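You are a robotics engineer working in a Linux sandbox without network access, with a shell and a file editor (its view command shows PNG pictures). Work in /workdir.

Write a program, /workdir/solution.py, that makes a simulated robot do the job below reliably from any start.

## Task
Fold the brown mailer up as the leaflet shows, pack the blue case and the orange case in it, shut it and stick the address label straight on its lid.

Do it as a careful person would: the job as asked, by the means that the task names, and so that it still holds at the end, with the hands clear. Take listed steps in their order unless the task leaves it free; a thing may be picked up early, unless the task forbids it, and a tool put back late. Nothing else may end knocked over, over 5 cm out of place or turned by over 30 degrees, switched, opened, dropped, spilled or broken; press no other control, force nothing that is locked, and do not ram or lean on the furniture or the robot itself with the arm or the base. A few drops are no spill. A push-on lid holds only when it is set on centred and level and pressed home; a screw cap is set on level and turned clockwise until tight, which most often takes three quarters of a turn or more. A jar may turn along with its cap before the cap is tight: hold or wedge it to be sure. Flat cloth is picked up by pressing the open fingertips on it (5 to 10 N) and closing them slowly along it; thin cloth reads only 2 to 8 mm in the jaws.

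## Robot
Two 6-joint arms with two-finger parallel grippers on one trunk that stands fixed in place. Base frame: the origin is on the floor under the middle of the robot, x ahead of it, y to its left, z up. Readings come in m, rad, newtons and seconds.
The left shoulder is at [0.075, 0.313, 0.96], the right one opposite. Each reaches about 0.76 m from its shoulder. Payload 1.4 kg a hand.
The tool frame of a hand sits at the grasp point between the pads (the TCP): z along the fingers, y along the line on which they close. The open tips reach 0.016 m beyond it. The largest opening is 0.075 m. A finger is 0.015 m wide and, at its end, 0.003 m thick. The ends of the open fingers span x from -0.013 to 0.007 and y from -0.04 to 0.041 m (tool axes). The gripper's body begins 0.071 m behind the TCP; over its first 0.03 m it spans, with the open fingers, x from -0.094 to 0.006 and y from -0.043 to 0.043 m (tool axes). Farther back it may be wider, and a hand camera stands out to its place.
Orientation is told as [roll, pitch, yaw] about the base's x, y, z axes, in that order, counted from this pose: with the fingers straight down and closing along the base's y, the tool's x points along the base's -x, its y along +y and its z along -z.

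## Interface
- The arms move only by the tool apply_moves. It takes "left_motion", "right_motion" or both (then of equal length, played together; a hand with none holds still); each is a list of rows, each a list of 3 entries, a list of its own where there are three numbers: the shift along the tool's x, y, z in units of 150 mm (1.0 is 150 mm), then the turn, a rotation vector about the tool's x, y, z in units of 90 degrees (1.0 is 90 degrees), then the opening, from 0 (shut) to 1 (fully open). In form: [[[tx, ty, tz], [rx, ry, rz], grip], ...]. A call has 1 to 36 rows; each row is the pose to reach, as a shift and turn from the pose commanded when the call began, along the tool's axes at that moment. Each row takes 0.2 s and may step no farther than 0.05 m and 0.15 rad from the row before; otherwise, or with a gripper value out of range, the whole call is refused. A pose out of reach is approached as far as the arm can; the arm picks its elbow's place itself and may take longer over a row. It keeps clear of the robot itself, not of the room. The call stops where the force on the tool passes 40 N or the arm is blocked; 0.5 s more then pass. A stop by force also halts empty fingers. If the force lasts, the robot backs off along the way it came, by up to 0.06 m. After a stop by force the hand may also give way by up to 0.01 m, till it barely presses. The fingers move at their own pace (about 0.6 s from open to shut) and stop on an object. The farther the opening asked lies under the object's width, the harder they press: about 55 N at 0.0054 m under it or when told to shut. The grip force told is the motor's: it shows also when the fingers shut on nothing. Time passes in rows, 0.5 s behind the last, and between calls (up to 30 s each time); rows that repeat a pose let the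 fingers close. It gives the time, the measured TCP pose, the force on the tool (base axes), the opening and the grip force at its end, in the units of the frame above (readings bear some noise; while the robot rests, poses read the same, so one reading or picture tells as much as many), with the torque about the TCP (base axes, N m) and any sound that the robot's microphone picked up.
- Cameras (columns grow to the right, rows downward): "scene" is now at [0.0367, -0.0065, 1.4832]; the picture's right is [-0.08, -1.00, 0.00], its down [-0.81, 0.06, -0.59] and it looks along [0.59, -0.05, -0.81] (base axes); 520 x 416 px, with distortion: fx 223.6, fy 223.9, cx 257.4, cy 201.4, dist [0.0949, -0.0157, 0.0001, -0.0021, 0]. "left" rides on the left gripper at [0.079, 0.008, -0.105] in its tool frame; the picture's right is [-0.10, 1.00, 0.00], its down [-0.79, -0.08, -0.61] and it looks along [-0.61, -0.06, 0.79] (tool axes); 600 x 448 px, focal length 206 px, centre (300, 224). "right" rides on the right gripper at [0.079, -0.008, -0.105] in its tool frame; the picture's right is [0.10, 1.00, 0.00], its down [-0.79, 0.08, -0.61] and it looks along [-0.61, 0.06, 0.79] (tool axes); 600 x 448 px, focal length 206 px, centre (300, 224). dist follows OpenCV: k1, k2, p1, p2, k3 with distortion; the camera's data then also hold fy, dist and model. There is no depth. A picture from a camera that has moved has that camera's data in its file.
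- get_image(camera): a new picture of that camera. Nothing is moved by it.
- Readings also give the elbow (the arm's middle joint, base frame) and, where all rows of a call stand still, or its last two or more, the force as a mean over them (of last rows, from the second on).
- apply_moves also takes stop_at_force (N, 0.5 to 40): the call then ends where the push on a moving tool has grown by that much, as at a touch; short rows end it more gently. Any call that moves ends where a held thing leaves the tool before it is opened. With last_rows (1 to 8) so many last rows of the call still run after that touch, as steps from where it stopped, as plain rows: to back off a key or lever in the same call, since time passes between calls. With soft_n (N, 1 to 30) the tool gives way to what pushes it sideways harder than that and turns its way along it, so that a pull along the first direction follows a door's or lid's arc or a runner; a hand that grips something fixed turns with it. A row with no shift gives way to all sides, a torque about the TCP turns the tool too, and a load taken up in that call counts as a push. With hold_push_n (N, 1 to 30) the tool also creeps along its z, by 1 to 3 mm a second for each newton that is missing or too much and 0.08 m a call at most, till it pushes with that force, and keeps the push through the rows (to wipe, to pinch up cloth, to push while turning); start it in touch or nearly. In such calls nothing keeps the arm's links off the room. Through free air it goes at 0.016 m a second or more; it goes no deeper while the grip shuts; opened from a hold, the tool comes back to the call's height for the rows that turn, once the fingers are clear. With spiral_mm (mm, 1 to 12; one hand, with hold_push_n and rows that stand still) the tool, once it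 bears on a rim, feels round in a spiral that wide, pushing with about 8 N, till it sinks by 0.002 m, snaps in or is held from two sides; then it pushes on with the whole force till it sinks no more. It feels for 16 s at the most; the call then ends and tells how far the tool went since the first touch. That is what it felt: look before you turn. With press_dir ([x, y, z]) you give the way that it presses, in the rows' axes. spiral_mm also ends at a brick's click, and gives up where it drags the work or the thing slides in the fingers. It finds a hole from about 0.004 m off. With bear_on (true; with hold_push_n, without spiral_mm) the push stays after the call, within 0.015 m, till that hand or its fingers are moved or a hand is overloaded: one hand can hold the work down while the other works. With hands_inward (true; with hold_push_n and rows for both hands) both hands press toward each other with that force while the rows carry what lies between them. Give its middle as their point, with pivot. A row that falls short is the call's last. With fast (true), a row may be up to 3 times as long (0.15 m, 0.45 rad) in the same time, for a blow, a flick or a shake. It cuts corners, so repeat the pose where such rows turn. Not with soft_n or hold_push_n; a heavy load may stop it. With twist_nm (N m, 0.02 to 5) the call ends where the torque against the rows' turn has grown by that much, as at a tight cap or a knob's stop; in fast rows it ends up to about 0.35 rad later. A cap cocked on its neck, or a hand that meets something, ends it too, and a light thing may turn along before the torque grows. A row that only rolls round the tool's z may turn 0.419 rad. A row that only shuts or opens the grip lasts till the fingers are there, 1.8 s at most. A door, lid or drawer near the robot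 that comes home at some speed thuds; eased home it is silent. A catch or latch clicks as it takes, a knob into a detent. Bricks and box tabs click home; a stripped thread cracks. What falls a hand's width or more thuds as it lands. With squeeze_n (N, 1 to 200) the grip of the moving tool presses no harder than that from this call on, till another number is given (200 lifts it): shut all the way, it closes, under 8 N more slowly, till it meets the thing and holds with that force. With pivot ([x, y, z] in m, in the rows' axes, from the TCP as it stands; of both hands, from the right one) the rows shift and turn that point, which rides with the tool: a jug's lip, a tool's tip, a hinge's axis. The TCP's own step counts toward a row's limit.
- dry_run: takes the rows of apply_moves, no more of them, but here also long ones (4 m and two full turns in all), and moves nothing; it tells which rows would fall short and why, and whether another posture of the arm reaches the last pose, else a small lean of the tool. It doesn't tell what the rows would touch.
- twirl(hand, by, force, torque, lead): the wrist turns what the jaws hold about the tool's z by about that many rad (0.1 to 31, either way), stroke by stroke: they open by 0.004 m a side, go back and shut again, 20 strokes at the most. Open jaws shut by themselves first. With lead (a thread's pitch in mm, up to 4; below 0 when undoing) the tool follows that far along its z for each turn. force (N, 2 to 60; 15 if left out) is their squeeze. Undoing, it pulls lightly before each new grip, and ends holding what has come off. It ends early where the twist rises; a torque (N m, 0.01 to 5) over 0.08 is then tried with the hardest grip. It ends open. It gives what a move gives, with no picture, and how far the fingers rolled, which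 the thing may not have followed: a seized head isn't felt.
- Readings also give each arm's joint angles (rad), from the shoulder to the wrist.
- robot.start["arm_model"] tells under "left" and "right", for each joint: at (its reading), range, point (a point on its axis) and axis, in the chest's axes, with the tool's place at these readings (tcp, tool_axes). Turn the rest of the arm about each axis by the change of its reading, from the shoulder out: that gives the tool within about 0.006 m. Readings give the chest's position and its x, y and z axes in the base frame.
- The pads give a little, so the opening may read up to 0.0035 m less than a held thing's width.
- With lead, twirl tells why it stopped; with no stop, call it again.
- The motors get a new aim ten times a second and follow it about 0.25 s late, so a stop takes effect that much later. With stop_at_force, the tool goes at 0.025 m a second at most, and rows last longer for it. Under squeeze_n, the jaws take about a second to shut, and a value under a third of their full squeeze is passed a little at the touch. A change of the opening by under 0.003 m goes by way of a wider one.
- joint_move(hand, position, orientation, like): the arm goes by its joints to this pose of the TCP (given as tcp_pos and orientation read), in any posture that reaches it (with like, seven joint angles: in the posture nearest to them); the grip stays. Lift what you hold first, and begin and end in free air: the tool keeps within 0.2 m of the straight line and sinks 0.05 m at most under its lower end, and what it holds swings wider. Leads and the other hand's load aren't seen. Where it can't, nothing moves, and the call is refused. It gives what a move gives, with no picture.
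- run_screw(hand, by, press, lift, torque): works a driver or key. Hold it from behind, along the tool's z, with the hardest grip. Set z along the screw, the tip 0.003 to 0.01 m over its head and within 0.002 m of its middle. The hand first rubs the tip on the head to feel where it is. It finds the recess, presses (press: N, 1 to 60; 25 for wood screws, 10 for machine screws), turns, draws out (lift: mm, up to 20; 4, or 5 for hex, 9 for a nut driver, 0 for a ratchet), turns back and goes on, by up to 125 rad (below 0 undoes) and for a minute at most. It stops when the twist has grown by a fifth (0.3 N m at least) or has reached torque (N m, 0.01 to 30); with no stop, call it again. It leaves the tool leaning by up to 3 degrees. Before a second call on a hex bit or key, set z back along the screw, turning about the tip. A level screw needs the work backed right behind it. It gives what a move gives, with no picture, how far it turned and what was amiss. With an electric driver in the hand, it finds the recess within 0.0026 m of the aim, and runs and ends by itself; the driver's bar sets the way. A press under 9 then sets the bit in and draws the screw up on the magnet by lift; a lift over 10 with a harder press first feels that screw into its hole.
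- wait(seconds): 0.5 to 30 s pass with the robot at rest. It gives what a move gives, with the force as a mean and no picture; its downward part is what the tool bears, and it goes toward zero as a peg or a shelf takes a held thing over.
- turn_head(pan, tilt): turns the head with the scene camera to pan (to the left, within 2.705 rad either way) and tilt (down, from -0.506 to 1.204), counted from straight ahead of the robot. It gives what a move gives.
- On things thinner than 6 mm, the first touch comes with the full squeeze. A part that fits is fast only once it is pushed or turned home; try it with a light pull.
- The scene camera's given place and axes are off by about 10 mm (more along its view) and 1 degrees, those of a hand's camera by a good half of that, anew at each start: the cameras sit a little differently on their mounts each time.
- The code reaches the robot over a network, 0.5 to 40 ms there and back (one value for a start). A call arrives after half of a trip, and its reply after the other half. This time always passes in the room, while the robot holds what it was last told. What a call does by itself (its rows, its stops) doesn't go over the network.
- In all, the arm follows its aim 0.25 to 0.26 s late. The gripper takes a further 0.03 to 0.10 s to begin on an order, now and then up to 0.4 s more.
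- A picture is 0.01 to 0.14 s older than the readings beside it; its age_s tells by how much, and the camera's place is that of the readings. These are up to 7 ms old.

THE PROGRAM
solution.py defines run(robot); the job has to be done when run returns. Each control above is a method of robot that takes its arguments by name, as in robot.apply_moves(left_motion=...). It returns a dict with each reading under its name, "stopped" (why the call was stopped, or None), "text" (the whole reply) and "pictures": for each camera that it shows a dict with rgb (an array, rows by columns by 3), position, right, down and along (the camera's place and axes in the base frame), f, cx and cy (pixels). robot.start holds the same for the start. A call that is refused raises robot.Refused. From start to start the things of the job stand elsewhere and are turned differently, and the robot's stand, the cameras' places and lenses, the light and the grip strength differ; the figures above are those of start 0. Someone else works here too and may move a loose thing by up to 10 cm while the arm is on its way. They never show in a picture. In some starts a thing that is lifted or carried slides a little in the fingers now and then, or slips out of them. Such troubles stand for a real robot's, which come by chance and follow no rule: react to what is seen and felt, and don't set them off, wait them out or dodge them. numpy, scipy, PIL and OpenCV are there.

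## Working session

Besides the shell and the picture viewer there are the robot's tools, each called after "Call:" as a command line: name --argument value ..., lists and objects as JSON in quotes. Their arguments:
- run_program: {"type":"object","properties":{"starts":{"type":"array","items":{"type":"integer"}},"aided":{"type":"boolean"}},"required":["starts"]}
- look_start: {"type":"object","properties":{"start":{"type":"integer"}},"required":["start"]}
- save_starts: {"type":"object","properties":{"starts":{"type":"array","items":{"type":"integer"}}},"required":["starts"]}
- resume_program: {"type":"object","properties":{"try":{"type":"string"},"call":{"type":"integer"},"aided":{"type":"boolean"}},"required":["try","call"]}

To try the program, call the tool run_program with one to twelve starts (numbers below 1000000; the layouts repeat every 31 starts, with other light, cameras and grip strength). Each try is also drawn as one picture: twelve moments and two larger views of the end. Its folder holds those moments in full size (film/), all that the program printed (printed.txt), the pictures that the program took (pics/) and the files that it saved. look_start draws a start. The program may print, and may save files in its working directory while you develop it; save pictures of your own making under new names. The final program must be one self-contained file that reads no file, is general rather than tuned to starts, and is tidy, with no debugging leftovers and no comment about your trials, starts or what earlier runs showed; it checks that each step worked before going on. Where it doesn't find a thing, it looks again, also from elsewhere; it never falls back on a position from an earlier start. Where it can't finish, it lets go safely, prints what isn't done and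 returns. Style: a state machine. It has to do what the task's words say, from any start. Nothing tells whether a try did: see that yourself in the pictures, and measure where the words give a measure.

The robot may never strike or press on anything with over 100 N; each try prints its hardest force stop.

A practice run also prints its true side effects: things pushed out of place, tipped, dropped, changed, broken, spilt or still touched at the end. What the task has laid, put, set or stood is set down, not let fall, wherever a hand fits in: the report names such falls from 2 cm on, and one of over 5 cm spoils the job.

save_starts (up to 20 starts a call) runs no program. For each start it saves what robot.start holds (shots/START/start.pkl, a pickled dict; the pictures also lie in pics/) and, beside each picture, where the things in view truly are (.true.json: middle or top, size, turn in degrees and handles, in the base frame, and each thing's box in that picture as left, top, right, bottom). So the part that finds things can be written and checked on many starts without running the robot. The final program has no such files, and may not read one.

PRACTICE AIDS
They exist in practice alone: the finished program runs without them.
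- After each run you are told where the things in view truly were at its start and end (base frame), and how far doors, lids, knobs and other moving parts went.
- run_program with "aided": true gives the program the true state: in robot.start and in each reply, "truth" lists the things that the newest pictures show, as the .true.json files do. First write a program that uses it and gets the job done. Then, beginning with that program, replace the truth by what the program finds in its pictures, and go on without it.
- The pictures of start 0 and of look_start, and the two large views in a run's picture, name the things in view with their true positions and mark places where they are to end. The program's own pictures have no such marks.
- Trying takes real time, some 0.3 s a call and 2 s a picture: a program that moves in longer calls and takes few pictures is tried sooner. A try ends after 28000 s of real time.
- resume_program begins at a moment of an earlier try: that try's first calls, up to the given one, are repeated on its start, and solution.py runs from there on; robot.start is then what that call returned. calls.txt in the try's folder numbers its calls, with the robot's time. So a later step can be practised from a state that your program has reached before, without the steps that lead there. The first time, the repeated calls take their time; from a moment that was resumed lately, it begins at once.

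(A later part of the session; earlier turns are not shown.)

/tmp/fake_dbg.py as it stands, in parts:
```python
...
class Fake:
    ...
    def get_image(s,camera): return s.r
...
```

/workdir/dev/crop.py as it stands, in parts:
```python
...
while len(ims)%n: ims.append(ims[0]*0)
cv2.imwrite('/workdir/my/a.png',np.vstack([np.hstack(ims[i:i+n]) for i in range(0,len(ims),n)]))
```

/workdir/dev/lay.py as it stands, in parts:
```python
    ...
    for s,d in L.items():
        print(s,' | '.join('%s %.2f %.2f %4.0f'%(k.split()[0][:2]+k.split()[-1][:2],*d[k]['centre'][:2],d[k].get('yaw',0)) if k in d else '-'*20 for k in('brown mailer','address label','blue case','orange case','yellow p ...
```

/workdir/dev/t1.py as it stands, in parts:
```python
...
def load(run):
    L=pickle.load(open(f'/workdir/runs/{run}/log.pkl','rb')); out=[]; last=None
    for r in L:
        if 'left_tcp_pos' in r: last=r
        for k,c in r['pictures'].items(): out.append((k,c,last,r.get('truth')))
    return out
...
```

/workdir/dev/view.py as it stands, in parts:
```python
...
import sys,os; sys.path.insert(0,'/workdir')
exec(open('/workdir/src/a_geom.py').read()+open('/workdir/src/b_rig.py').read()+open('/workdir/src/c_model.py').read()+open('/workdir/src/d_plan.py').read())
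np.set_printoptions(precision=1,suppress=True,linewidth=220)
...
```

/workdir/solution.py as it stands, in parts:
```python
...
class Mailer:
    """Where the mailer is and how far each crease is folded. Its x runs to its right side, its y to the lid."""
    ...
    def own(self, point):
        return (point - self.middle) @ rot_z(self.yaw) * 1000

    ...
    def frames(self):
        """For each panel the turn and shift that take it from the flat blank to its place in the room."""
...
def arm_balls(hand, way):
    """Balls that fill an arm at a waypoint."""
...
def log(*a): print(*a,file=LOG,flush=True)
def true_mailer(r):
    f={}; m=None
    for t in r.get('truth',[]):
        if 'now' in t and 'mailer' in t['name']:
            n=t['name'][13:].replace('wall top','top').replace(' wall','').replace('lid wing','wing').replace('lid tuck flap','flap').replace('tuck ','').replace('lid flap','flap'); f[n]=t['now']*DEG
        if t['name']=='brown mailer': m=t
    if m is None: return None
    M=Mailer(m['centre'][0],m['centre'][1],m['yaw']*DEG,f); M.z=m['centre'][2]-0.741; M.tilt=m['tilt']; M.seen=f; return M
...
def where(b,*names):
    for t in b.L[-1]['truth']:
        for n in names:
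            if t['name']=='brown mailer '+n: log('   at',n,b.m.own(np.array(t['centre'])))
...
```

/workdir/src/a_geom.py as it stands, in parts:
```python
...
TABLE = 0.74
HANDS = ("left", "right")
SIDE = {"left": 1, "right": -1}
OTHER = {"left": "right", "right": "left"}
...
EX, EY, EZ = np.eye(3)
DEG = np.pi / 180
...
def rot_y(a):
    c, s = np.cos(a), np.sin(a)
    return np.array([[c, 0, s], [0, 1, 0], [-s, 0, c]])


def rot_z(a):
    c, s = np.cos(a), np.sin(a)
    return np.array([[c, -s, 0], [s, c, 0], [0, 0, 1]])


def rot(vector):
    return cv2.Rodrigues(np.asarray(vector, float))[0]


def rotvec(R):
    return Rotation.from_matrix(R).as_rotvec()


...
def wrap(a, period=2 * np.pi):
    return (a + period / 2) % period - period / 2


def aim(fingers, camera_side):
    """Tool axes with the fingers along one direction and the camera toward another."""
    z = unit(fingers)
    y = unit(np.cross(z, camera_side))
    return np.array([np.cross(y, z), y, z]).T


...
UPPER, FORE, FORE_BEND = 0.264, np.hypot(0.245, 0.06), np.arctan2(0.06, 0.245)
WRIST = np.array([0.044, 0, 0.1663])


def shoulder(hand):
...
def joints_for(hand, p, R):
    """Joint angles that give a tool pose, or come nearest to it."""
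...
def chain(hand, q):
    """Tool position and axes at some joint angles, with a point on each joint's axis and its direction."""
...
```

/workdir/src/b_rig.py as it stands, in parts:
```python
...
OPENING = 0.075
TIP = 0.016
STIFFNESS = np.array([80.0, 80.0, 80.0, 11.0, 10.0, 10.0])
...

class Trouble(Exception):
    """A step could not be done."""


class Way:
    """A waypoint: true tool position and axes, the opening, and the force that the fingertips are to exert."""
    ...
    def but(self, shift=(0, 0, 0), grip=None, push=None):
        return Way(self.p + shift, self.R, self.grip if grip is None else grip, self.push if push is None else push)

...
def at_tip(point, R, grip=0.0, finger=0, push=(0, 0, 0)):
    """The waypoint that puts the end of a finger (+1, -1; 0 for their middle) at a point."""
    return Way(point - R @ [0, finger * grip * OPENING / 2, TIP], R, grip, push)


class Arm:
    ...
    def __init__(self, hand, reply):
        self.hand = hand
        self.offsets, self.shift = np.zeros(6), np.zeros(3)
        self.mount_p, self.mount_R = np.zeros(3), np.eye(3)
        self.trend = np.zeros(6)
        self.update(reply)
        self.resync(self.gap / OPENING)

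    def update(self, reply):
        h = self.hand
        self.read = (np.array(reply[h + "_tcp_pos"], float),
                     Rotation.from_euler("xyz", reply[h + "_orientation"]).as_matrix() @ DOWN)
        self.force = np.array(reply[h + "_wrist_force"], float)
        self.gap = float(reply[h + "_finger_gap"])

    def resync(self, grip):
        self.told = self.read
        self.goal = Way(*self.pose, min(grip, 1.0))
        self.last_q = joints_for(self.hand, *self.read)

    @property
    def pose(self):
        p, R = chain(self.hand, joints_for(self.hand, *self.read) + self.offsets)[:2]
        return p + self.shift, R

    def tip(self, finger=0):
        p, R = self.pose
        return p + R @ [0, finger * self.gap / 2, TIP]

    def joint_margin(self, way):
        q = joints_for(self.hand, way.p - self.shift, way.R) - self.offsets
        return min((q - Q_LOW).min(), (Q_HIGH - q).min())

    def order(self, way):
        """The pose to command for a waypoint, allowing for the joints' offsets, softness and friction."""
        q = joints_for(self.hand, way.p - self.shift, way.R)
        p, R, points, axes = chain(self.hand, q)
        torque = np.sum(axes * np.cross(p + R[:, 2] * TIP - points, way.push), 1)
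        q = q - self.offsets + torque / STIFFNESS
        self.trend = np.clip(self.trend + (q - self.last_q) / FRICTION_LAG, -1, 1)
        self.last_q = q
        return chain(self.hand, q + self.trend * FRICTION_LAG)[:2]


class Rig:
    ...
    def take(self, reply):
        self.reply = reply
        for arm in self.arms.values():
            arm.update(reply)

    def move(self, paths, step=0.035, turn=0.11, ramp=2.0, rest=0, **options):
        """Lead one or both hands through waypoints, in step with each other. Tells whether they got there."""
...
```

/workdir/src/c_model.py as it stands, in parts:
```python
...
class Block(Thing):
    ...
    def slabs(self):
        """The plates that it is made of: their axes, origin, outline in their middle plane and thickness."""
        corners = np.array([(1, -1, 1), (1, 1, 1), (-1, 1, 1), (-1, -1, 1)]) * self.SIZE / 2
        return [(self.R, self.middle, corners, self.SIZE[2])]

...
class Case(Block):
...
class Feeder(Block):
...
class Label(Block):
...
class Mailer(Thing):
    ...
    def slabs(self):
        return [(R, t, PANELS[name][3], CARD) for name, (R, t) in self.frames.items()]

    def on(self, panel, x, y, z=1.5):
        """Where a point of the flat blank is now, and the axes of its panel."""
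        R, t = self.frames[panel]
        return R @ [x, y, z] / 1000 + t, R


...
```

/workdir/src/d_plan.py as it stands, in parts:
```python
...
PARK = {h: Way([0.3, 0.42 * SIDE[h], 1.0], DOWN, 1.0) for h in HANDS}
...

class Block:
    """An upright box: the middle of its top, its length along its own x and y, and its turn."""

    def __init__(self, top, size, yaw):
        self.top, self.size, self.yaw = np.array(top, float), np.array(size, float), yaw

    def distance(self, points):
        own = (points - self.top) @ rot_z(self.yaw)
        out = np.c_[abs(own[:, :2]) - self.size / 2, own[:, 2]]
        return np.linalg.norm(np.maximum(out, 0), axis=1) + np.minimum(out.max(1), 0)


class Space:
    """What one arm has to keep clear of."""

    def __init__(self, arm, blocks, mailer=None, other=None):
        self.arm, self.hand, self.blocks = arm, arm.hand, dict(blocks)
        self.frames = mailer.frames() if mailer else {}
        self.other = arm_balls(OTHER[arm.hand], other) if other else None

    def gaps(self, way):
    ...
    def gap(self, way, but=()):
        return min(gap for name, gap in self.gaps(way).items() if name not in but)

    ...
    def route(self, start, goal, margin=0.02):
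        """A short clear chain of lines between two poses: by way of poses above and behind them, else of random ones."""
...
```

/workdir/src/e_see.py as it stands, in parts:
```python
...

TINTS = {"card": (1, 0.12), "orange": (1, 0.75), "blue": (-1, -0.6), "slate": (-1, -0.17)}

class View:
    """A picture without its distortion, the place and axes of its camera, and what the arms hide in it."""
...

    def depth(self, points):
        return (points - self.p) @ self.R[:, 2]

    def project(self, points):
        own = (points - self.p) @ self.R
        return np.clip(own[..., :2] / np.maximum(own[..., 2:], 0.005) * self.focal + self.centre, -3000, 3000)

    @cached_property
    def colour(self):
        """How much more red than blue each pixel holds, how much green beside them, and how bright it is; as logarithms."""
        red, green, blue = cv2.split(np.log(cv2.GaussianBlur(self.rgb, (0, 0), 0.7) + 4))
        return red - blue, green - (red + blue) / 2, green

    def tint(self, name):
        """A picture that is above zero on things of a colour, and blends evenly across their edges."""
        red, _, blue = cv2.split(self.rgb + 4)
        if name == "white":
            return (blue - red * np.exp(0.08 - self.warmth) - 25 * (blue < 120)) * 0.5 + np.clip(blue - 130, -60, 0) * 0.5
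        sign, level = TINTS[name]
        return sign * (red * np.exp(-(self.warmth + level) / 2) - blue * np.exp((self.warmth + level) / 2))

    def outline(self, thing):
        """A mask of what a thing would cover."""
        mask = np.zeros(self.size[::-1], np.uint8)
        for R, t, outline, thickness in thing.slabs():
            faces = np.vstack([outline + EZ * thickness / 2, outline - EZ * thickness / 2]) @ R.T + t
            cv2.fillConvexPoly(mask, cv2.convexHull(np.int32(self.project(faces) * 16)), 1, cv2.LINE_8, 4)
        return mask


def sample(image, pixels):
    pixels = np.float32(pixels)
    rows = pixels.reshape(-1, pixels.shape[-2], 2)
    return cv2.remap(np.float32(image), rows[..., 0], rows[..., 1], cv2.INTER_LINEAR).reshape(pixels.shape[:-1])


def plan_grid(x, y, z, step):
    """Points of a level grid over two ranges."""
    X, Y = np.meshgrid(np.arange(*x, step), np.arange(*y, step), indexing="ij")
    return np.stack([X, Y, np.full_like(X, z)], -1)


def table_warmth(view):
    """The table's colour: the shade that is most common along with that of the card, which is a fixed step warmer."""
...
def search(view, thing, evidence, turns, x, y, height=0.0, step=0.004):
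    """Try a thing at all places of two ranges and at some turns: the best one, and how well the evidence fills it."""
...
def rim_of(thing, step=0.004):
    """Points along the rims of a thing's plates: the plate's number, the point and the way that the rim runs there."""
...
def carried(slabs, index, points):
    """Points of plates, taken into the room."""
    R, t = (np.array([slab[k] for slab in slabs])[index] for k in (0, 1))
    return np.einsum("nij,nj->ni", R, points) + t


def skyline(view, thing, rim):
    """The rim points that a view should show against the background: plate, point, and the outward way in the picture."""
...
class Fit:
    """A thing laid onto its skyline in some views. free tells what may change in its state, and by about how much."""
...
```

```bash
cd /workdir; python - <<'EOF'
s=open('src/e_see.py').read()
a=s.index('        red, _, blue = cv2.split(self.rgb + 4)'); b=s.index('        sign, level = TINTS[name]')
s=s[:a]+'''        red, green, blue = cv2.split(self.rgb + 4)
        if name == "bright":
            return (green - 0.65 * np.exp(self.table_light)) / 4
'''+s[b:]
s=s.replace('''"slate": (-1, -0.17)}''','''"paper": (-1, 0.15)}''')
s=s.replace('''    def tint(self, name):''','''    @cached_property
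    def table_light(self):
        return np.percentile(self.colour[2][abs(self.colour[0] - self.warmth) < 0.04], 70)

    def evidence(self, name):
        """For each pixel, how much it speaks for a thing of a colour."""
        warmth, light = self.colour[0] - self.warmth, self.colour[2] - self.table_light
        if name == "card":
            return np.where((warmth > 0.12) & (warmth < 0.95), 1.0, -1.0)
        if name == "dark":
            return np.where((warmth < -0.22) & (light < -0.5), 1.0, -0.5)
        if name == "bright":
            return np.where((warmth < -0.08) & (light > -0.25), 1.0, -0.5)
        return np.where((self.tint(name) > 5) & (light > -1.7), 1.5, -0.5)

    def tint(self, name):''')
s+='''

def fingertips(rgb):
    """The pixels of the two open fingertips in a hand's picture, if they stand against an even, bright ground."""
    grey = rgb.mean(2)
    top, left = 150, 190
    part = grey[top:250, left:410]
    dark, bright = np.percentile(part, 5), np.percentile(part[:60], 60)
    mask = cv2.morphologyEx(np.uint8(part < dark + 0.42 * (bright - dark)), cv2.MORPH_OPEN, np.ones((3, 3), np.uint8))
    labels, tips = cv2.connectedComponents(mask)[1], []
    for columns in (slice(15, 80), slice(145, 205)):
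        found = labels[-1, columns][labels[-1, columns] > 0]
        if not len(found):
            return None
        ys, xs = np.nonzero(labels == np.bincount(found).argmax())
        if ys.min() < 8:
            return None
        u, v = int(round(xs[ys <= ys.min() + 1].mean())) + left, ys.min() + top
        patch = grey[v - 6:v + 7, u - 11:u + 12]
        ground = np.r_[patch[1:4, 5:-5].ravel(), patch[3:8, 3:6].ravel(), patch[3:8, -6:-3].ravel()]
        contrast = np.median(ground) - np.percentile(grey[v + 6:v + 12, u - 5:u + 6], 25)
        if ground.std() >= 0.1 * contrast:
            return None
        cover = np.clip((np.median(ground) - patch[:, 4:-4]) / contrast, -0.2, 1)
        width, solid = cover.sum(1), np.clip(cover - 0.15, 0, 1)
        k = np.argmax(width > 2)
        row = k - (width[k] - 2) / (width[k] - width[k - 1])
        tips.append([u + np.interp(row + 2, np.arange(13), solid @ np.arange(-7, 8) / (solid.sum(1) + 1e-9)), v - 6 + row])
    return np.array(tips)


class Bench:
    """The table as the scene camera sees it: its near edge, and how far points are from whatever else stands on it."""
    X, Y, STEP = (0.08, 0.98), (-0.8, 0.85), 0.005

    def __init__(self, view, things):
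        warmth, green, light = view.colour
        bare = (abs(warmth - view.warmth) < 0.075) & (light > view.table_light - 0.7)
        bare &= abs(green - np.median(green[bare])) < 0.05
        grid = plan_grid(self.X, self.Y, TABLE, self.STEP)
        x, y = grid[..., 0], grid[..., 1]
        wide = cv2.morphologyEx(np.uint8(sample(bare, view.project(grid)) > 0.5), cv2.MORPH_OPEN, np.ones((5, 5), np.uint8))
        columns = wide.sum(0) > 12
        self.edge = np.median(x[wide.argmax(0), 0][columns & (y[0] < 0.5)]) + 0.008
        on_table = (x > self.edge + 0.012) & (y > y[0][columns].min() + 0.02)
        for thing in things:
            bare |= cv2.dilate(view.outline(thing), np.ones((9, 9), np.uint8)) > 0
        taken = on_table & (sample(bare, view.project(grid)) < 0.5)
        _, labels, stats, _ = cv2.connectedComponentsWithStats(np.uint8(taken))
        taken &= stats[labels, cv2.CC_STAT_AREA] > 5
        self.levels = []
        for height, probes in ((0.018, ()), (0.095, (0.015, 0.03, 0.045)), (0.27, (0.07, 0.1, 0.13, 0.16))):
            for z in probes:
                taken &= sample(~bare * view.open, view.project(grid + EZ * z)) > 0.5
            taken &= (x > self.edge + 0.36) | (height < 0.1)
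            self.levels.append((height, cv2.distanceTransform(np.uint8(~taken), cv2.DIST_L2, 5).clip(0, 200) * self.STEP))

    def distance(self, points):
        rows, columns = self.levels[0][1].shape
        i = np.clip(np.int32((points[:, 0] - self.X[0]) / self.STEP + 0.5), 0, rows - 1)
        j = np.clip(np.int32((points[:, 1] - self.Y[0]) / self.STEP + 0.5), 0, columns - 1)
        return np.min([np.hypot(field[i, j], np.maximum(points[:, 2] - TABLE - height, 0)) for height, field in self.levels], 0)
'''
open('src/e_see.py','w').write(s)

s=open('src/d_plan.py').read()
a=s.index('class Block:'); b=s.index('class Space:')
s=s[:a]+s[b:]
s=s.replace('mailer.frames() if','mailer.frames if')
open('src/d_plan.py','w').write(s)

s=open('src/a_geom.py').read()
s+='''

def sagged(hand, q):
    """Joint angles as the arm's own weight bends them."""
    p, R, points, axes = chain(hand, q)
    masses = np.array([(points[1] + points[2]) / 2, (points[2] + points[3]) / 2, points[3], points[4], p - R @ [0.04, 0, 0.11]])
    arms = masses[None] - points[:, None]
    return q + np.sum(SAG * (axes[:, None, 1] * arms[..., 0] - axes[:, None, 0] * arms[..., 1]), 1)
'''
s=s.replace('''WRIST = np.array([0.044, 0, 0.1663])
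''','''WRIST = np.array([0.044, 0, 0.1663])
SAG = np.outer([0, 0.002, 0.0017, 0.006, 0.007, 0.008], [10, 8, 4, 4, 8]) * (np.arange(6)[:, None] < [2, 3, 3, 4, 6])
''')
open('src/a_geom.py','w').write(s)

s=open('src/b_rig.py').read()
s=s.replace('''        p, R = chain(self.hand, joints_for(self.hand, *self.read) + self.offsets)[:2]
        return p + self.shift, R''','''        p, R = chain(self.hand, sagged(self.hand, joints_for(self.hand, *self.read)) + self.offsets)[:2]
        return p + self.shift, R''')
s=s.replace('''        q = q - self.offsets + torque / STIFFNESS''','''        q = 2 * q - sagged(self.hand, q) - self.offsets + torque / STIFFNESS''')
s=s.replace('''        self.offsets, self.shift = np.zeros(6), np.zeros(3)''','''        self.offsets, self.shift = np.array([0, -0.028, 0.005, -0.03, 0, 0]), np.array([-0.004, 0, 0])''')
open('src/b_rig.py','w').write(s)
EOF
cat > src/f_cell.py <<'EOF'


# ---------------------------------------------------------------- the robot at its table

CASES = ("blue", "orange")
FINGER_ENDS = np.array([[0.005, -0.039, TIP], [0.005, 0.039, TIP]])
LOOSE = {"x": 0.006, "y": 0.006, "yaw": 3}
ADRIFT = {"x": 0.008, "y": 0.008, "z": 0.012, "yaw": 2, "roll": 3, "pitch": 3}


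def lean(tilt, toward):
    """The way that the fingers point when the wrist leans by some degrees toward an azimuth."""
    return rot_z(toward * DEG) @ rot_y(tilt * DEG) @ -EZ


def leanings(tilts, step=20):
    """Tool axes of many kinds, each with how far it leans."""
    return [(tilt, aim(lean(tilt, toward), rot_z(camera * DEG)[:, 0])) for tilt in tilts
            for toward in (range(0, 360, step) if tilt else [0]) for camera in range(0, 360, step)]


def camera_of(picture):
    return np.array(picture["position"], float), np.array([picture["right"], picture["down"], picture["along"]], float).T


class Cell(Rig):
    """The robot together with what it knows of the things on its table."""

    def __init__(self, robot):
        super().__init__(robot)
        self.mailer = self.bench = self.feeder = self.label = self.scene_camera = None
        self.cases, self.warmth, self.lens = {}, {}, {}
        for hand in HANDS:
            (p, R), (at, axes) = self[hand].read, camera_of(robot.start["pictures"][hand])
            self.lens[hand] = R.T @ (at - p), R.T @ axes

    # ------------------------------------------------------------ going places

    def obstacles(self, but=()):
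        things = self.cases | {"feeder": self.feeder, "bench": self.bench}
        return {name: thing for name, thing in things.items() if thing is not None and name not in but}

    def space(self, hand, mailer=None, other=None, but=()):
        return Space(self[hand], self.obstacles(but), None if "mailer" in but else mailer or self.mailer,
                     None if "other arm" in but else other or self[OTHER[hand]].now)

    def run(self, hand, *ways, **options):
        """Lead one hand through waypoints that nothing should stop it on."""
        self.run_both({hand: list(ways)}, **options)

    def run_both(self, paths, **options):
        if not self.move(paths, **options):
            raise Trouble("a move was stopped: %s" % (self.reply["stopped"] or "out of reach"))

    def go(self, hand, way, margin=0.02, **space):
        """Take a hand to a waypoint through free air."""
        self.run(hand, *self.space(hand, **space).route(self[hand].goal, way, margin), step=0.045, turn=0.14)

    def park(self, *hands):
        for hand in hands or HANDS:
            if np.linalg.norm(self[hand].goal.p - PARK[hand].p) > 0.01:
                self.go(hand, PARK[hand])

    # ------------------------------------------------------------ looking

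    def camera_at(self, hand, p, R):
        """Where a hand's camera is when its tool is at a pose."""
        arm, (at, axes) = self[hand], self.lens[hand]
        return p + R @ (arm.mount_p + arm.mount_R @ at), R @ arm.mount_R @ axes

    def look(self, camera="scene"):
        reply = self.robot.get_image(camera=camera)
        picture = reply["pictures"][camera]
        if camera == "scene":
            p, R = self.scene_camera or camera_of(picture)
        else:
            p, R = self.camera_at(camera, *self[camera].pose)
        view = View(picture, p, R, self.warmth.get(camera), np.vstack([arm_balls(h, self[h].now) for h in HANDS]))
        if view.warmth is None:
            view.warmth = self.warmth[camera] = table_warmth(view)
        dev_view(self, camera, view, reply)  #DEV
        return view

    def find_blank(self, view, free):
        """Look for the flat blank anywhere on the table."""
        rough, _ = search(view, Mailer(x=0.42), view.evidence("card"), range(0, 360, 6), (0.15, 0.7), (-0.35, 0.4), step=0.005)
        return Fit(rough, [view], free)

    def find_case(self, name, view, x=(0.15, 0.78), y=(-0.35, 0.55)):
        start = Case(x=np.mean(x), y=np.mean(y))
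        rough, filled = search(view, start, view.evidence(name), range(0, 180, 12), x, y, height=0.012, step=0.003)
        fit = Fit(rough, [view], {"x": 0.004, "y": 0.004, "yaw": 8}, name)
        note("case", name, "filled %.2f" % filled, fit)  #DEV
        return fit.thing if filled > 0.05 and fit.count > 15 and fit.share > 0.55 else None

    def find_label(self, view):
        """The white label on the dark feeder, from which it stands out toward the robot."""
        feeder, filled = search(view, Feeder(x=0.5, y=-0.3), view.evidence("dark"), range(0, 90, 10),
                                (self.bench.edge + 0.07, 0.78), (-0.5, 0.1), height=0.05)
        rough, bright = search(view, Label(x=feeder["x"], y=feeder["y"], z=0.075), view.evidence("bright"), range(-175, 0, 10),
                               (feeder["x"] - 0.07, feeder["x"]), (feeder["y"] - 0.06, feeder["y"] + 0.06), height=0.075, step=0.003)
        fit = Fit(rough, [view], {"x": 0.004, "y": 0.004, "yaw": 6}, "bright")
        note("label filled %.2f %.2f" % (filled, bright), fit)  #DEV
        if filled < 0.2 or bright < 0.2:
            raise Trouble("the label isn't to be seen")
        self.set_label(fit.thing)

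    def set_label(self, label):
        x, y, _ = label.at(0, 48, 0)
        self.label, self.feeder = label, Feeder(x=x, y=y, yaw=label["yaw"])

    def survey(self, view):
        """Find the cases, the label with its feeder and the rest of what stands on the table."""
        for name in CASES:
            self.cases[name] = self.find_case(name, view)
        self.bench = Bench(view, [])
        self.find_label(view)
        things = [thing for thing in (self.mailer, self.feeder, self.label, *self.cases.values()) if thing]
        self.bench = Bench(view, things)

    # ------------------------------------------------------------ learning where the hands and cameras truly are

    def sighting_poses(self, hand, count):
        """Postures as different as can be from which a hand's camera sees much of the blank."""
        space, random = self.space(hand, other=PARK[OTHER[hand]]), np.random.default_rng(1)
        rim, poses = carried(self.mailer.slabs(), *rim_of(self.mailer, 0.03)[:2]), []
        for _ in range(6000):
            tip = self.mailer.at(0, 40, 0) + random.uniform([-0.17, -0.12, 0.07], [0.12, 0.3, 0.17]) * [1, SIDE[hand], 1]
            way = at_tip(tip, aim(lean(random.uniform(0, 70), random.uniform(0, 360)), random.normal(size=3) * [1, 1, 0]), 1.0)
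            at, axes = self.camera_at(hand, way.p, way.R)
            x, y, z = ((rim - at) @ axes).T
            seen = (z > 0.08) & (z < 0.4) & (abs(x) < 1.3 * z) & (y > -z) & (y < 0.25 * abs(x) - 0.1 * z)
            if seen.mean() > 0.5 and space.gap(way) > 0.04:
                poses.append(way)
                if len(poses) == 8 * count:
                    break
        if len(poses) < count:
            raise Trouble("the %s hand finds too few places to look at the blank from" % hand)
        joints = np.array([joints_for(hand, way.p, way.R) for way in poses]) * [1.5, 1, 1, 1, 1.5, 0.7]
        apart = np.linalg.norm(joints[:, None] - joints, axis=2)
        chosen, tour = [apart.sum(1).argmin()], []
        while len(chosen) < count:
            chosen.append(apart[chosen].min(0).argmax())
        while chosen:
            tour.append(min(chosen, key=lambda k: apart[tour[-1], k] if tour else 0))
            chosen.remove(tour[-1])
        return [poses[k] for k in tour]

    def sight_blank(self, view):
        """The pose of a view's camera in the blank's own frame, or None if the blank isn't well seen."""
        m = self.mailer
        rough, _ = search(view, m, view.evidence("card"), range(-9, 10, 3), (m["x"] - 0.08, m["x"] + 0.08),
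                          (m["y"] - 0.08, m["y"] + 0.08), step=0.005)
        fit = Fit(rough, [view], ADRIFT)
        fit = Fit(fit.thing, [view], {name: size / 2 for name, size in ADRIFT.items()})
        note("sight", fit)  #DEV
        if fit.count > 90 and fit.share > 0.8:
            return fit.thing.own(view.p) / 1000, fit.thing.R.T @ view.R

    def calibrate(self, count=16):
        """Work out the errors of the joints and of the cameras' mounts from many pictures of the flat blank."""
        sightings, tips = {h: [] for h in HANDS}, {h: [] for h in HANDS}
        first = self.sight_blank(self.look())
        for hand in HANDS:
            for way in self.sighting_poses(hand, count):
                self.go(hand, way, margin=0.035)
                view = self.look(hand)
                camera, ends = self.sight_blank(view), fingertips(view.rgb)
                if camera:
                    sightings[hand].append((sagged(hand, joints_for(hand, *self[hand].read)), *camera))
                if ends is not None:
                    tips[hand].append((ends - view.centre) / view.focal)
            self.park(hand)
        scene = self.look()
        last = self.sight_blank(scene)
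        dev_save("sightings", (sightings, tips, self.lens, first, last, self.mailer.state))  #DEV
        if not first or not last or np.linalg.norm(first[0] - last[0]) > 0.012:
            raise Trouble("the blank didn't lie still while it was looked at")
        if any(len(sightings[h]) < 6 or not tips[h] for h in HANDS):
            raise Trouble("the hands' cameras saw too little")
        self.solve_errors(sightings, tips)
        self.scene_camera = self.mailer.at(*last[0] * 1000), self.mailer.R @ last[1]

    def solve_errors(self, sightings, tips):
        def adopt(values):
            for arm, v in zip(self.arms.values(), values[3:].reshape(2, 15)):
                arm.offsets, arm.shift, arm.mount_p, arm.mount_R = v[:6], v[6:9], v[9:12], rot(v[12:])
            self.mailer = self.mailer.but(x=values[0], y=values[1], yaw=values[2])

        def misses(values):
            adopt(values)
            out = [(values - usual) / spread]
            for hand, arm in self.arms.items():
                for q, at, axes in sightings[hand]:
                    p, R = chain(hand, q + arm.offsets)[:2]
                    p, R = self.camera_at(hand, p + arm.shift, R)
                    turn = rotvec(R @ (self.mailer.R @ axes).T)
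                    out += [(p - self.mailer.at(*at * 1000) + np.cross(turn, -EZ * at[2])) / 0.001, turn / (0.3 * DEG)]
                p, R = self.camera_at(hand, np.zeros(3), np.eye(3))
                ends = (FINGER_ENDS - p) @ R
                out.append((ends[:, :2] / ends[:, 2:] - np.median(tips[hand], 0)).ravel() / 0.0015)
            return np.concatenate(out)

        usual = np.r_[self.mailer["x"], self.mailer["y"], self.mailer["yaw"], np.tile(np.r_[USUAL_OFFSETS, USUAL_SHIFT, np.zeros(6)], 2)]
        spread = np.r_[0.03, 0.03, 3, np.tile([0.012, 0.02, 0.02, 0.05, 0.03, 0.03] + [0.012] * 3 + [0.008] * 3 + [0.012] * 3, 2)]
        solution = least_squares(misses, usual, x_scale=spread, loss="soft_l1", f_scale=1.5, max_nfev=25)
        adopt(solution.x)
        note("solved rms %.2f" % np.sqrt(np.mean(solution.fun ** 2)), *[(np.degrees(a.offsets), a.shift * 1e3, a.mount_p * 1e3) for a in self.arms.values()])  #DEV
        for arm in self.arms.values():
            arm.goal = arm.now
EOF
python - <<'EOF'
s=open('/workdir/src/b_rig.py').read()
s=s.replace('np.array([0, -0.028, 0.005, -0.03, 0, 0]), np.array([-0.004, 0, 0])','USUAL_OFFSETS, USUAL_SHIFT')
s=s.replace('''

class Trouble''','''USUAL_OFFSETS, USUAL_SHIFT = np.array([0, -0.028, 0.005, -0.03, 0, 0]), np.array([-0.004, 0, 0])


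class Trouble''',1).replace('1e-3\nUSUAL','1e-3\nUSUAL')
s=s.replace('''    def tip(self, finger=0):''','''    @property
    def now(self):
        return Way(*self.pose, min(self.gap / OPENING, 1.0))

    def tip(self, finger=0):''')
s=s.replace('''        for arm in self.arms.values():
            arm.update(reply)
''','''        for arm in self.arms.values():
            arm.update(reply)
        dev_reply(self, reply)  #DEV
''')
open('/workdir/src/b_rig.py','w').write(s)
EOF
sed -n 1,14p src/b_rig.py
cat > dev/hooks.py <<'EOF'


# ---- development hooks
import pickle, time, os, traceback
np.set_printoptions(precision=1, suppress=True, linewidth=250)
LOG = open('log.txt', 'a')
TRUTH, CLOCK, VIEWS = {}, [0.0], []
def true_state(name):
    t = TRUTH.get(name)
    return t and dict(x=t['centre'][0], y=t['centre'][1], yaw=t['yaw'])
def true_folds():
    return {n[13:].replace('wall top','top').replace(' wall','').replace('lid wing','wing').replace('tuck ',''): t['now'] for n, t in TRUTH.items() if 'now' in t and 'mailer' in n}
short = lambda n: ''.join(w[0] for w in n.split()) if ' ' in n else n
def show(a):
    if isinstance(a, Fit): return '%s n%d/%.2f' % (show(a.thing), a.count, a.share) + ' sd ' + ' '.join('%.1f' % (v * (1000 if k in 'xyz' else 1)) for k, v in a.spread.items())
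    if isinstance(a, Thing): return '<' + ' '.join('%s %.0f' % (short(k), v * (1000 if k in ('x', 'y', 'z') else 1)) for k, v in a.state.items() if not isinstance(a, Mailer) or k in ('x', 'y', 'z', 'yaw', 'roll', 'pitch', 'plate', 'front', 'back', 'lid', 'flap')) + '>'
    if isinstance(a, float): return '%.3f' % a
    return str(a).replace('array', '').replace('\n', '')
def note(*a): print('%4.0f' % CLOCK[0], *map(show, a), file=LOG, flush=True)
def dev_truth(reply):
    if 'truth' in reply: TRUTH.update({t['name']: t for t in reply['truth']})
def dev_reply(rig, reply):
    CLOCK[0] = reply.get('time', CLOCK[0]); dev_truth(reply)
    for l in reply['text'].split('\n'):
        if l and (':' not in l or any(k in l for k in ('reach', 'sound', 'heard', 'click', 'stop'))) and 'so far' not in l: note('   >>', l[:200])
def dev_view(cell, camera, view, reply):
    dev_truth(reply)
    if 'truth' in reply or True:
        v = dict(view.__dict__); v['rgb'] = cv2.imencode('.png', np.uint8(np.clip(view.rgb + .5, 0, 255)))[1]; v['open'] = cv2.imencode('.png', np.uint8(view.open))[1]
        n = len(VIEWS); VIEWS.append(camera); view.number = n
        with open('views.pkl', 'ab') as f: pickle.dump(dict(n=n, t=CLOCK[0], camera=camera, view=v, belief=cell.mailer and cell.mailer.state, truth=dict(TRUTH)), f)
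def dev_save(name, data): pickle.dump(data, open(name + '.pkl', 'wb'))
def freeze(o):
    if isinstance(o, Thing): return ('thing', type(o).__name__, o.state)
    if isinstance(o, (Way, Arm, Bench)): return ('object', type(o).__name__, freeze(o.__dict__))
    if isinstance(o, dict): return {k: freeze(v) for k, v in o.items() if k not in ('robot', 'reply')}
    if isinstance(o, list): return [freeze(v) for v in o]
    return o
def thaw(o):
    if isinstance(o, tuple) and o and isinstance(o[0], str) and o[0] == 'thing': return globals()[o[1]](**o[2])
    if isinstance(o, tuple) and o and isinstance(o[0], str) and o[0] == 'object':
        x = object.__new__(globals()[o[1]]); x.__dict__.update(thaw(o[2])); return x
    if isinstance(o, dict): return {k: thaw(v) for k, v in o.items()}
    if isinstance(o, list): return [thaw(v) for v in o]
    return o
def dev_keep(cell, name):
    dev_save(name, freeze(cell.__dict__)); note('kept', name, cell.reply['time'])
def compare(cell, tag=''):
    o = [tag]
    for name, t in (('brown mailer', cell.mailer), ('blue case', cell.cases.get('blue')), ('orange case', cell.cases.get('orange')), ('address label', cell.label)):
        s = true_state(name)
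        if s and t: o.append('%s %.0f %.0f %.1f' % (name[:4], (t['x'] - s['x']) * 1e3, (t['y'] - s['y']) * 1e3, wrap(t['yaw'] - s['yaw'], 180)))
    note('belief-truth', *o)
EOF
cat > mk.sh <<'EOF'
#!/bin/bash
# development build: library + hooks + stdin
cd /workdir; cat - > /tmp/exp.py; cat src/[a-y]_*.py dev/hooks.py /tmp/exp.py > solution.py; python -c "compile(open('solution.py').read(),'s','exec')"
EOF
cat > dev/lib.py <<'EOF'
import sys,os,glob,pickle,json,time
exec(compile(''.join(open(f).read() for f in sorted(glob.glob('/workdir/src/[a-y]_*.py')))+open('/workdir/dev/hooks.py').read().replace("open('log.txt', 'a')","sys.stdout"),'lib','exec'))
def overlay(view,things,scale=1,crop=None):
    im=cv2.resize(np.uint8(np.clip(view.rgb[...,::-1]*(0.7+0.3*view.open[...,None]),0,255)),None,fx=scale,fy=scale,interpolation=cv2.INTER_CUBIC); U=[]
    for t,col in things:
        i,p,n=skyline(view,t,rim_of(t)); u=(view.project(carried(t.slabs(),i,p))+.5)*scale-.5 if len(i) else []; U+=list(u)
        for q in u: cv2.circle(im,tuple(np.int32(q*8)),5,col,-1,cv2.LINE_AA,3)
    if crop and U:
        U=np.array(U); c=(U.min(0)+U.max(0))/2; s=max(np.ptp(U[:,0])/crop[0],np.ptp(U[:,1])/crop[1])*1.25; s=max(s,.6)
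        im=cv2.warpAffine(im,np.array([[1/s,0,crop[0]/2-c[0]/s],[0,1/s,crop[1]/2-c[1]/s]]),crop,flags=cv2.INTER_AREA)
    elif crop: im=cv2.resize(im,crop)
    return im
def sheet(ims,n=5,f='/workdir/my/a.png',names=None):
    ims=[i.copy() for i in ims]
    for i,t in zip(ims,names or []): cv2.putText(i,str(t),(3,14),0,.45,(0,255,0),1)
    while len(ims)%n: ims.append(ims[0]*0)
    cv2.imwrite(f,np.vstack([np.hstack(ims[i:i+n]) for i in range(0,len(ims),n)]))
def rundir(n): return sorted(glob.glob('/workdir/runs/%03d_*'%n[0]+str(n[1]) if isinstance(n,tuple) else '/workdir/runs/%03d_*'%n))[0]
def load_views(d):
    out=[]
    with open(d+'/views.pkl','rb') as f:
        while True:
            try: r=pickle.load(f)
            except EOFError: return out
            v=object.__new__(View); v.__dict__.update(r['view']); v.rgb=np.float32(cv2.imdecode(v.rgb,-1)); v.open=np.float32(cv2.imdecode(v.open,-1)); r['view']=v; out.append(r)
def load_cell(path,cls=None):
    c=object.__new__(cls or globals().get('Job',Cell)); c.__dict__.update(thaw(pickle.load(open(path,'rb')))); return c
EOF
cat > /tmp/t.py <<'EOF'
exec(open('/workdir/dev/lib.py').read())
class R: pass
for run in ('008_start13','008_start26','008_start7'):
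    L=pickle.load(open(f'/workdir/runs/{run}/log.pkl','rb')); r=R(); r.start=pickle.load(open('/workdir/shots/%s/start.pkl'%run[9:],'rb')); c=Cell(r)
    for x in L:
        if 'left_tcp_pos' in x: c.take(x)
        if 'scene' in x['pictures'] and 'left_tcp_pos' not in x: break
    r.get_image=lambda camera:x; os.chdir('/tmp'); t0=time.time()
    v=c.look(); c.mailer=c.find_blank(v,LOOSE|{'z':.015}).thing.but(z=0); c.survey(v); compare(c); print(c.bench.edge,time.time()-t0)
    for h in HANDS: P=c.sighting_poses(h,16); print(time.time()-t0); w=PARK[h]; n=0
    for p in P: n+=len(c.space(h,other=PARK['left']).route(w,p,.035)); w=p
    print(np.degrees([joints_for(h,w.p,w.R) for w in P]).round().T,n,time.time()-t0)
EOF
python /tmp/t.py
```

```text
# ---------------------------------------------------------------- moving the arms

OPENING = 0.075
TIP = 0.016
STIFFNESS = np.array([80.0, 80.0, 80.0, 11.0, 10.0, 10.0])
FRICTION_LAG = np.array([3.0, 7.5, 6.0, 4.5, 4.5, 4.5]) * 1e-3
USUAL_OFFSETS, USUAL_SHIFT = np.array([0, -0.028, 0.005, -0.03, 0, 0]), np.array([-0.004, 0, 0])


class Trouble(Exception):
    """A step could not be done."""

   2 case blue filled 0.28 <x 618 y 277 yaw 10> n44/0.76 sd 0.8 0.7 1.7
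   2 case orange filled -0.13 <x 630 y 180 yaw 91> n17/0.29 sd 1.2 2.3 4.1
   2 label filled 0.39 0.90 <x 530 y -349 z 75 yaw -79> n55/0.95 sd 1.1 0.8 2.0
   2 belief-truth  brow 10 3 -1.8 blue 40 9 -0.8 addr 18 -10 0.4
0.32300000000000023 0.6475355625152588
1.4687910079956055
2.406096935272217
[[   9.   21.   -8.   11.   29.   44.   66.   42.   40.   64.   13.   10.   49.  -12.   20.   16.]
 [  18.   28.  -13.   24.  -12.   25.   18.   20.   53.   65.   58.   33.   40.   41.   53.   12.]
 [  99.  116.  156.  161.  145.  109.  138.  114.   46.   36.   43.   80.   88.   94.   57.  152.]
 [  40.   -9.   -0.  -70.   -4.   17.  -33.   39.   75.   71.   77.   73.   71.   55.   50.  -49.]
 [  87.   53.   44.   60.   98.  130.  138.  103.   98.  129.   99.   69.  124.   30.   39.   66.]
 [  22.   29.   27.   79.   47.  -14.  -63. -104.  -88.  -12.   19.  108.  110.   -4. -109.  -76.]] 232 3.113804817199707
   2 case blue filled 0.14 <x 583 y 288 yaw 173> n44/0.76 sd 0.8 0.8 1.8
   2 case orange filled -0.07 <x 446 y 294 yaw 163> n22/0.38 sd 1.2 0.9 2.0
   2 label filled 0.31 0.87 <x 504 y -289 z 75 yaw -75> n54/0.93 sd 0.8 0.6 1.7
   2 belief-truth  brow -12 3 0.1 blue -10 4 -0.1 addr -10 4 0.0
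0.24300000000000016 0.45954442024230957
1.2666761875152588
2.198944568634033
[[  35.   38.   45.   10.    9.   58.   60.   49.   59.   29.   -9.   -4.    7.   -7.   56.   67.]
 [  21.   15.   50.   51.   40.   36.   -9.   10.  -26.   -3.   -5.   19.   47.   32.   40.   70.]
 [ 101.  113.   52.   55.   78.   79.  142.  148.  152.  156.  160.  132.   78.   99.   90.   35.]
 [  30.   54.   79.   79.   64.   51.    8.  -24.   10.  -23.  -18.    8.   55.   61.   29.   73.]
 [  79.   93.   95.   87.   53.   83.   85.  112.  120.   72.   34.   31.   26.   56.  129.  125.]
 [  -5.   86.  103.    5. -102.  -98.  -99.  -23.   69.   93.   51.  -41.   14.  104.   22.  -34.]] 250 2.875218152999878
   2 case blue filled 0.08 <x 525 y 384 yaw 136> n31/0.53 sd 1.0 1.0 1.9
   2 case orange filled -0.00 <x 367 y 339 yaw 52> n31/0.53 sd 0.8 0.9 1.8
   2 label filled 0.33 0.82 <x 467 y -253 z 75 yaw -98> n58/1.00 sd 0.8 0.5 1.4
   2 belief-truth  brow 5 -1 -0.3 addr 3 1 0.6
0.2580000000000002 0.48107481002807617
1.157557725906372
1.9947547912597656
[[  33.   55.   53.   34.   20.   -5.   -5.   36.   43.   10.    9.   26.   59.   58.   65.   60.]
 [  29.   -9.  -18.   20.   12.   23.    3.    4.   10.   49.   56.   50.   38.   63.   42.   15.]
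 [  90.  137.  148.  130.  123.  124.  154.  163.  113.   62.   62.   63.   77.   42.   77.  128.]
 [  34.   15.    4.  -21.   33.   30.  -24.  -55.   52.   70.   60.   70.   66.   73.   71.   34.]
 [  78.   89.  115.   63.   64.   30.   37.   84.   69.   53.   26.   84.  136.   94.  118.  129.]
 [  -6.  -33.   64.   40.   90.   10.   57.  -68. -111. -101.   16.  112.   32.  -32.  -97. -107.]] 248 2.738629102706909
```

```bash
cd /workdir; ls; wc -l src/*.py dev/*.py; cat mk.sh; cat l
```

```text
__pycache__
dev
l
mk.sh
my
old
pics
runs
shots
solution.py
src
start0
   106 src/a_geom.py
   144 src/b_rig.py
   163 src/c_model.py
    96 src/d_plan.py
   265 src/e_see.py
   210 src/f_cell.py
    81 dev/base0.py
    28 dev/cal.py
    13 dev/cal2.py
    13 dev/crop.py
    32 dev/fake.py
    53 dev/hooks.py
    25 dev/kin0.py
    11 dev/lay.py
    27 dev/lib.py
    10 dev/opt.py
    20 dev/show.py
    16 dev/stiff.py
    21 dev/t1.py
    64 dev/t2.py
    34 dev/t3.py
    34 dev/t4.py
    14 dev/t5.py
    37 dev/t6.py
    13 dev/t7.py
    18 dev/t8.py
    13 dev/t9.py
    43 dev/view.py
   558 dev/x.py
  2162 total
#!/bin/bash
# development build: library + hooks + stdin
cd /workdir; cat - > /tmp/exp.py; cat src/[a-y]_*.py dev/hooks.py /tmp/exp.py > solution.py; python -c "compile(open('solution.py').read(),'s','exec')"
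#!/bin/bash
cat $(ls -d /workdir/runs/*|tail -1)/log.txt | sed -E 's/ (l|r)(be|fe|i|o|t) [0-9]+//g' | cut -c1-240; tail -1 $(ls -d /workdir/runs/*|tail -1)/calls.txt
```

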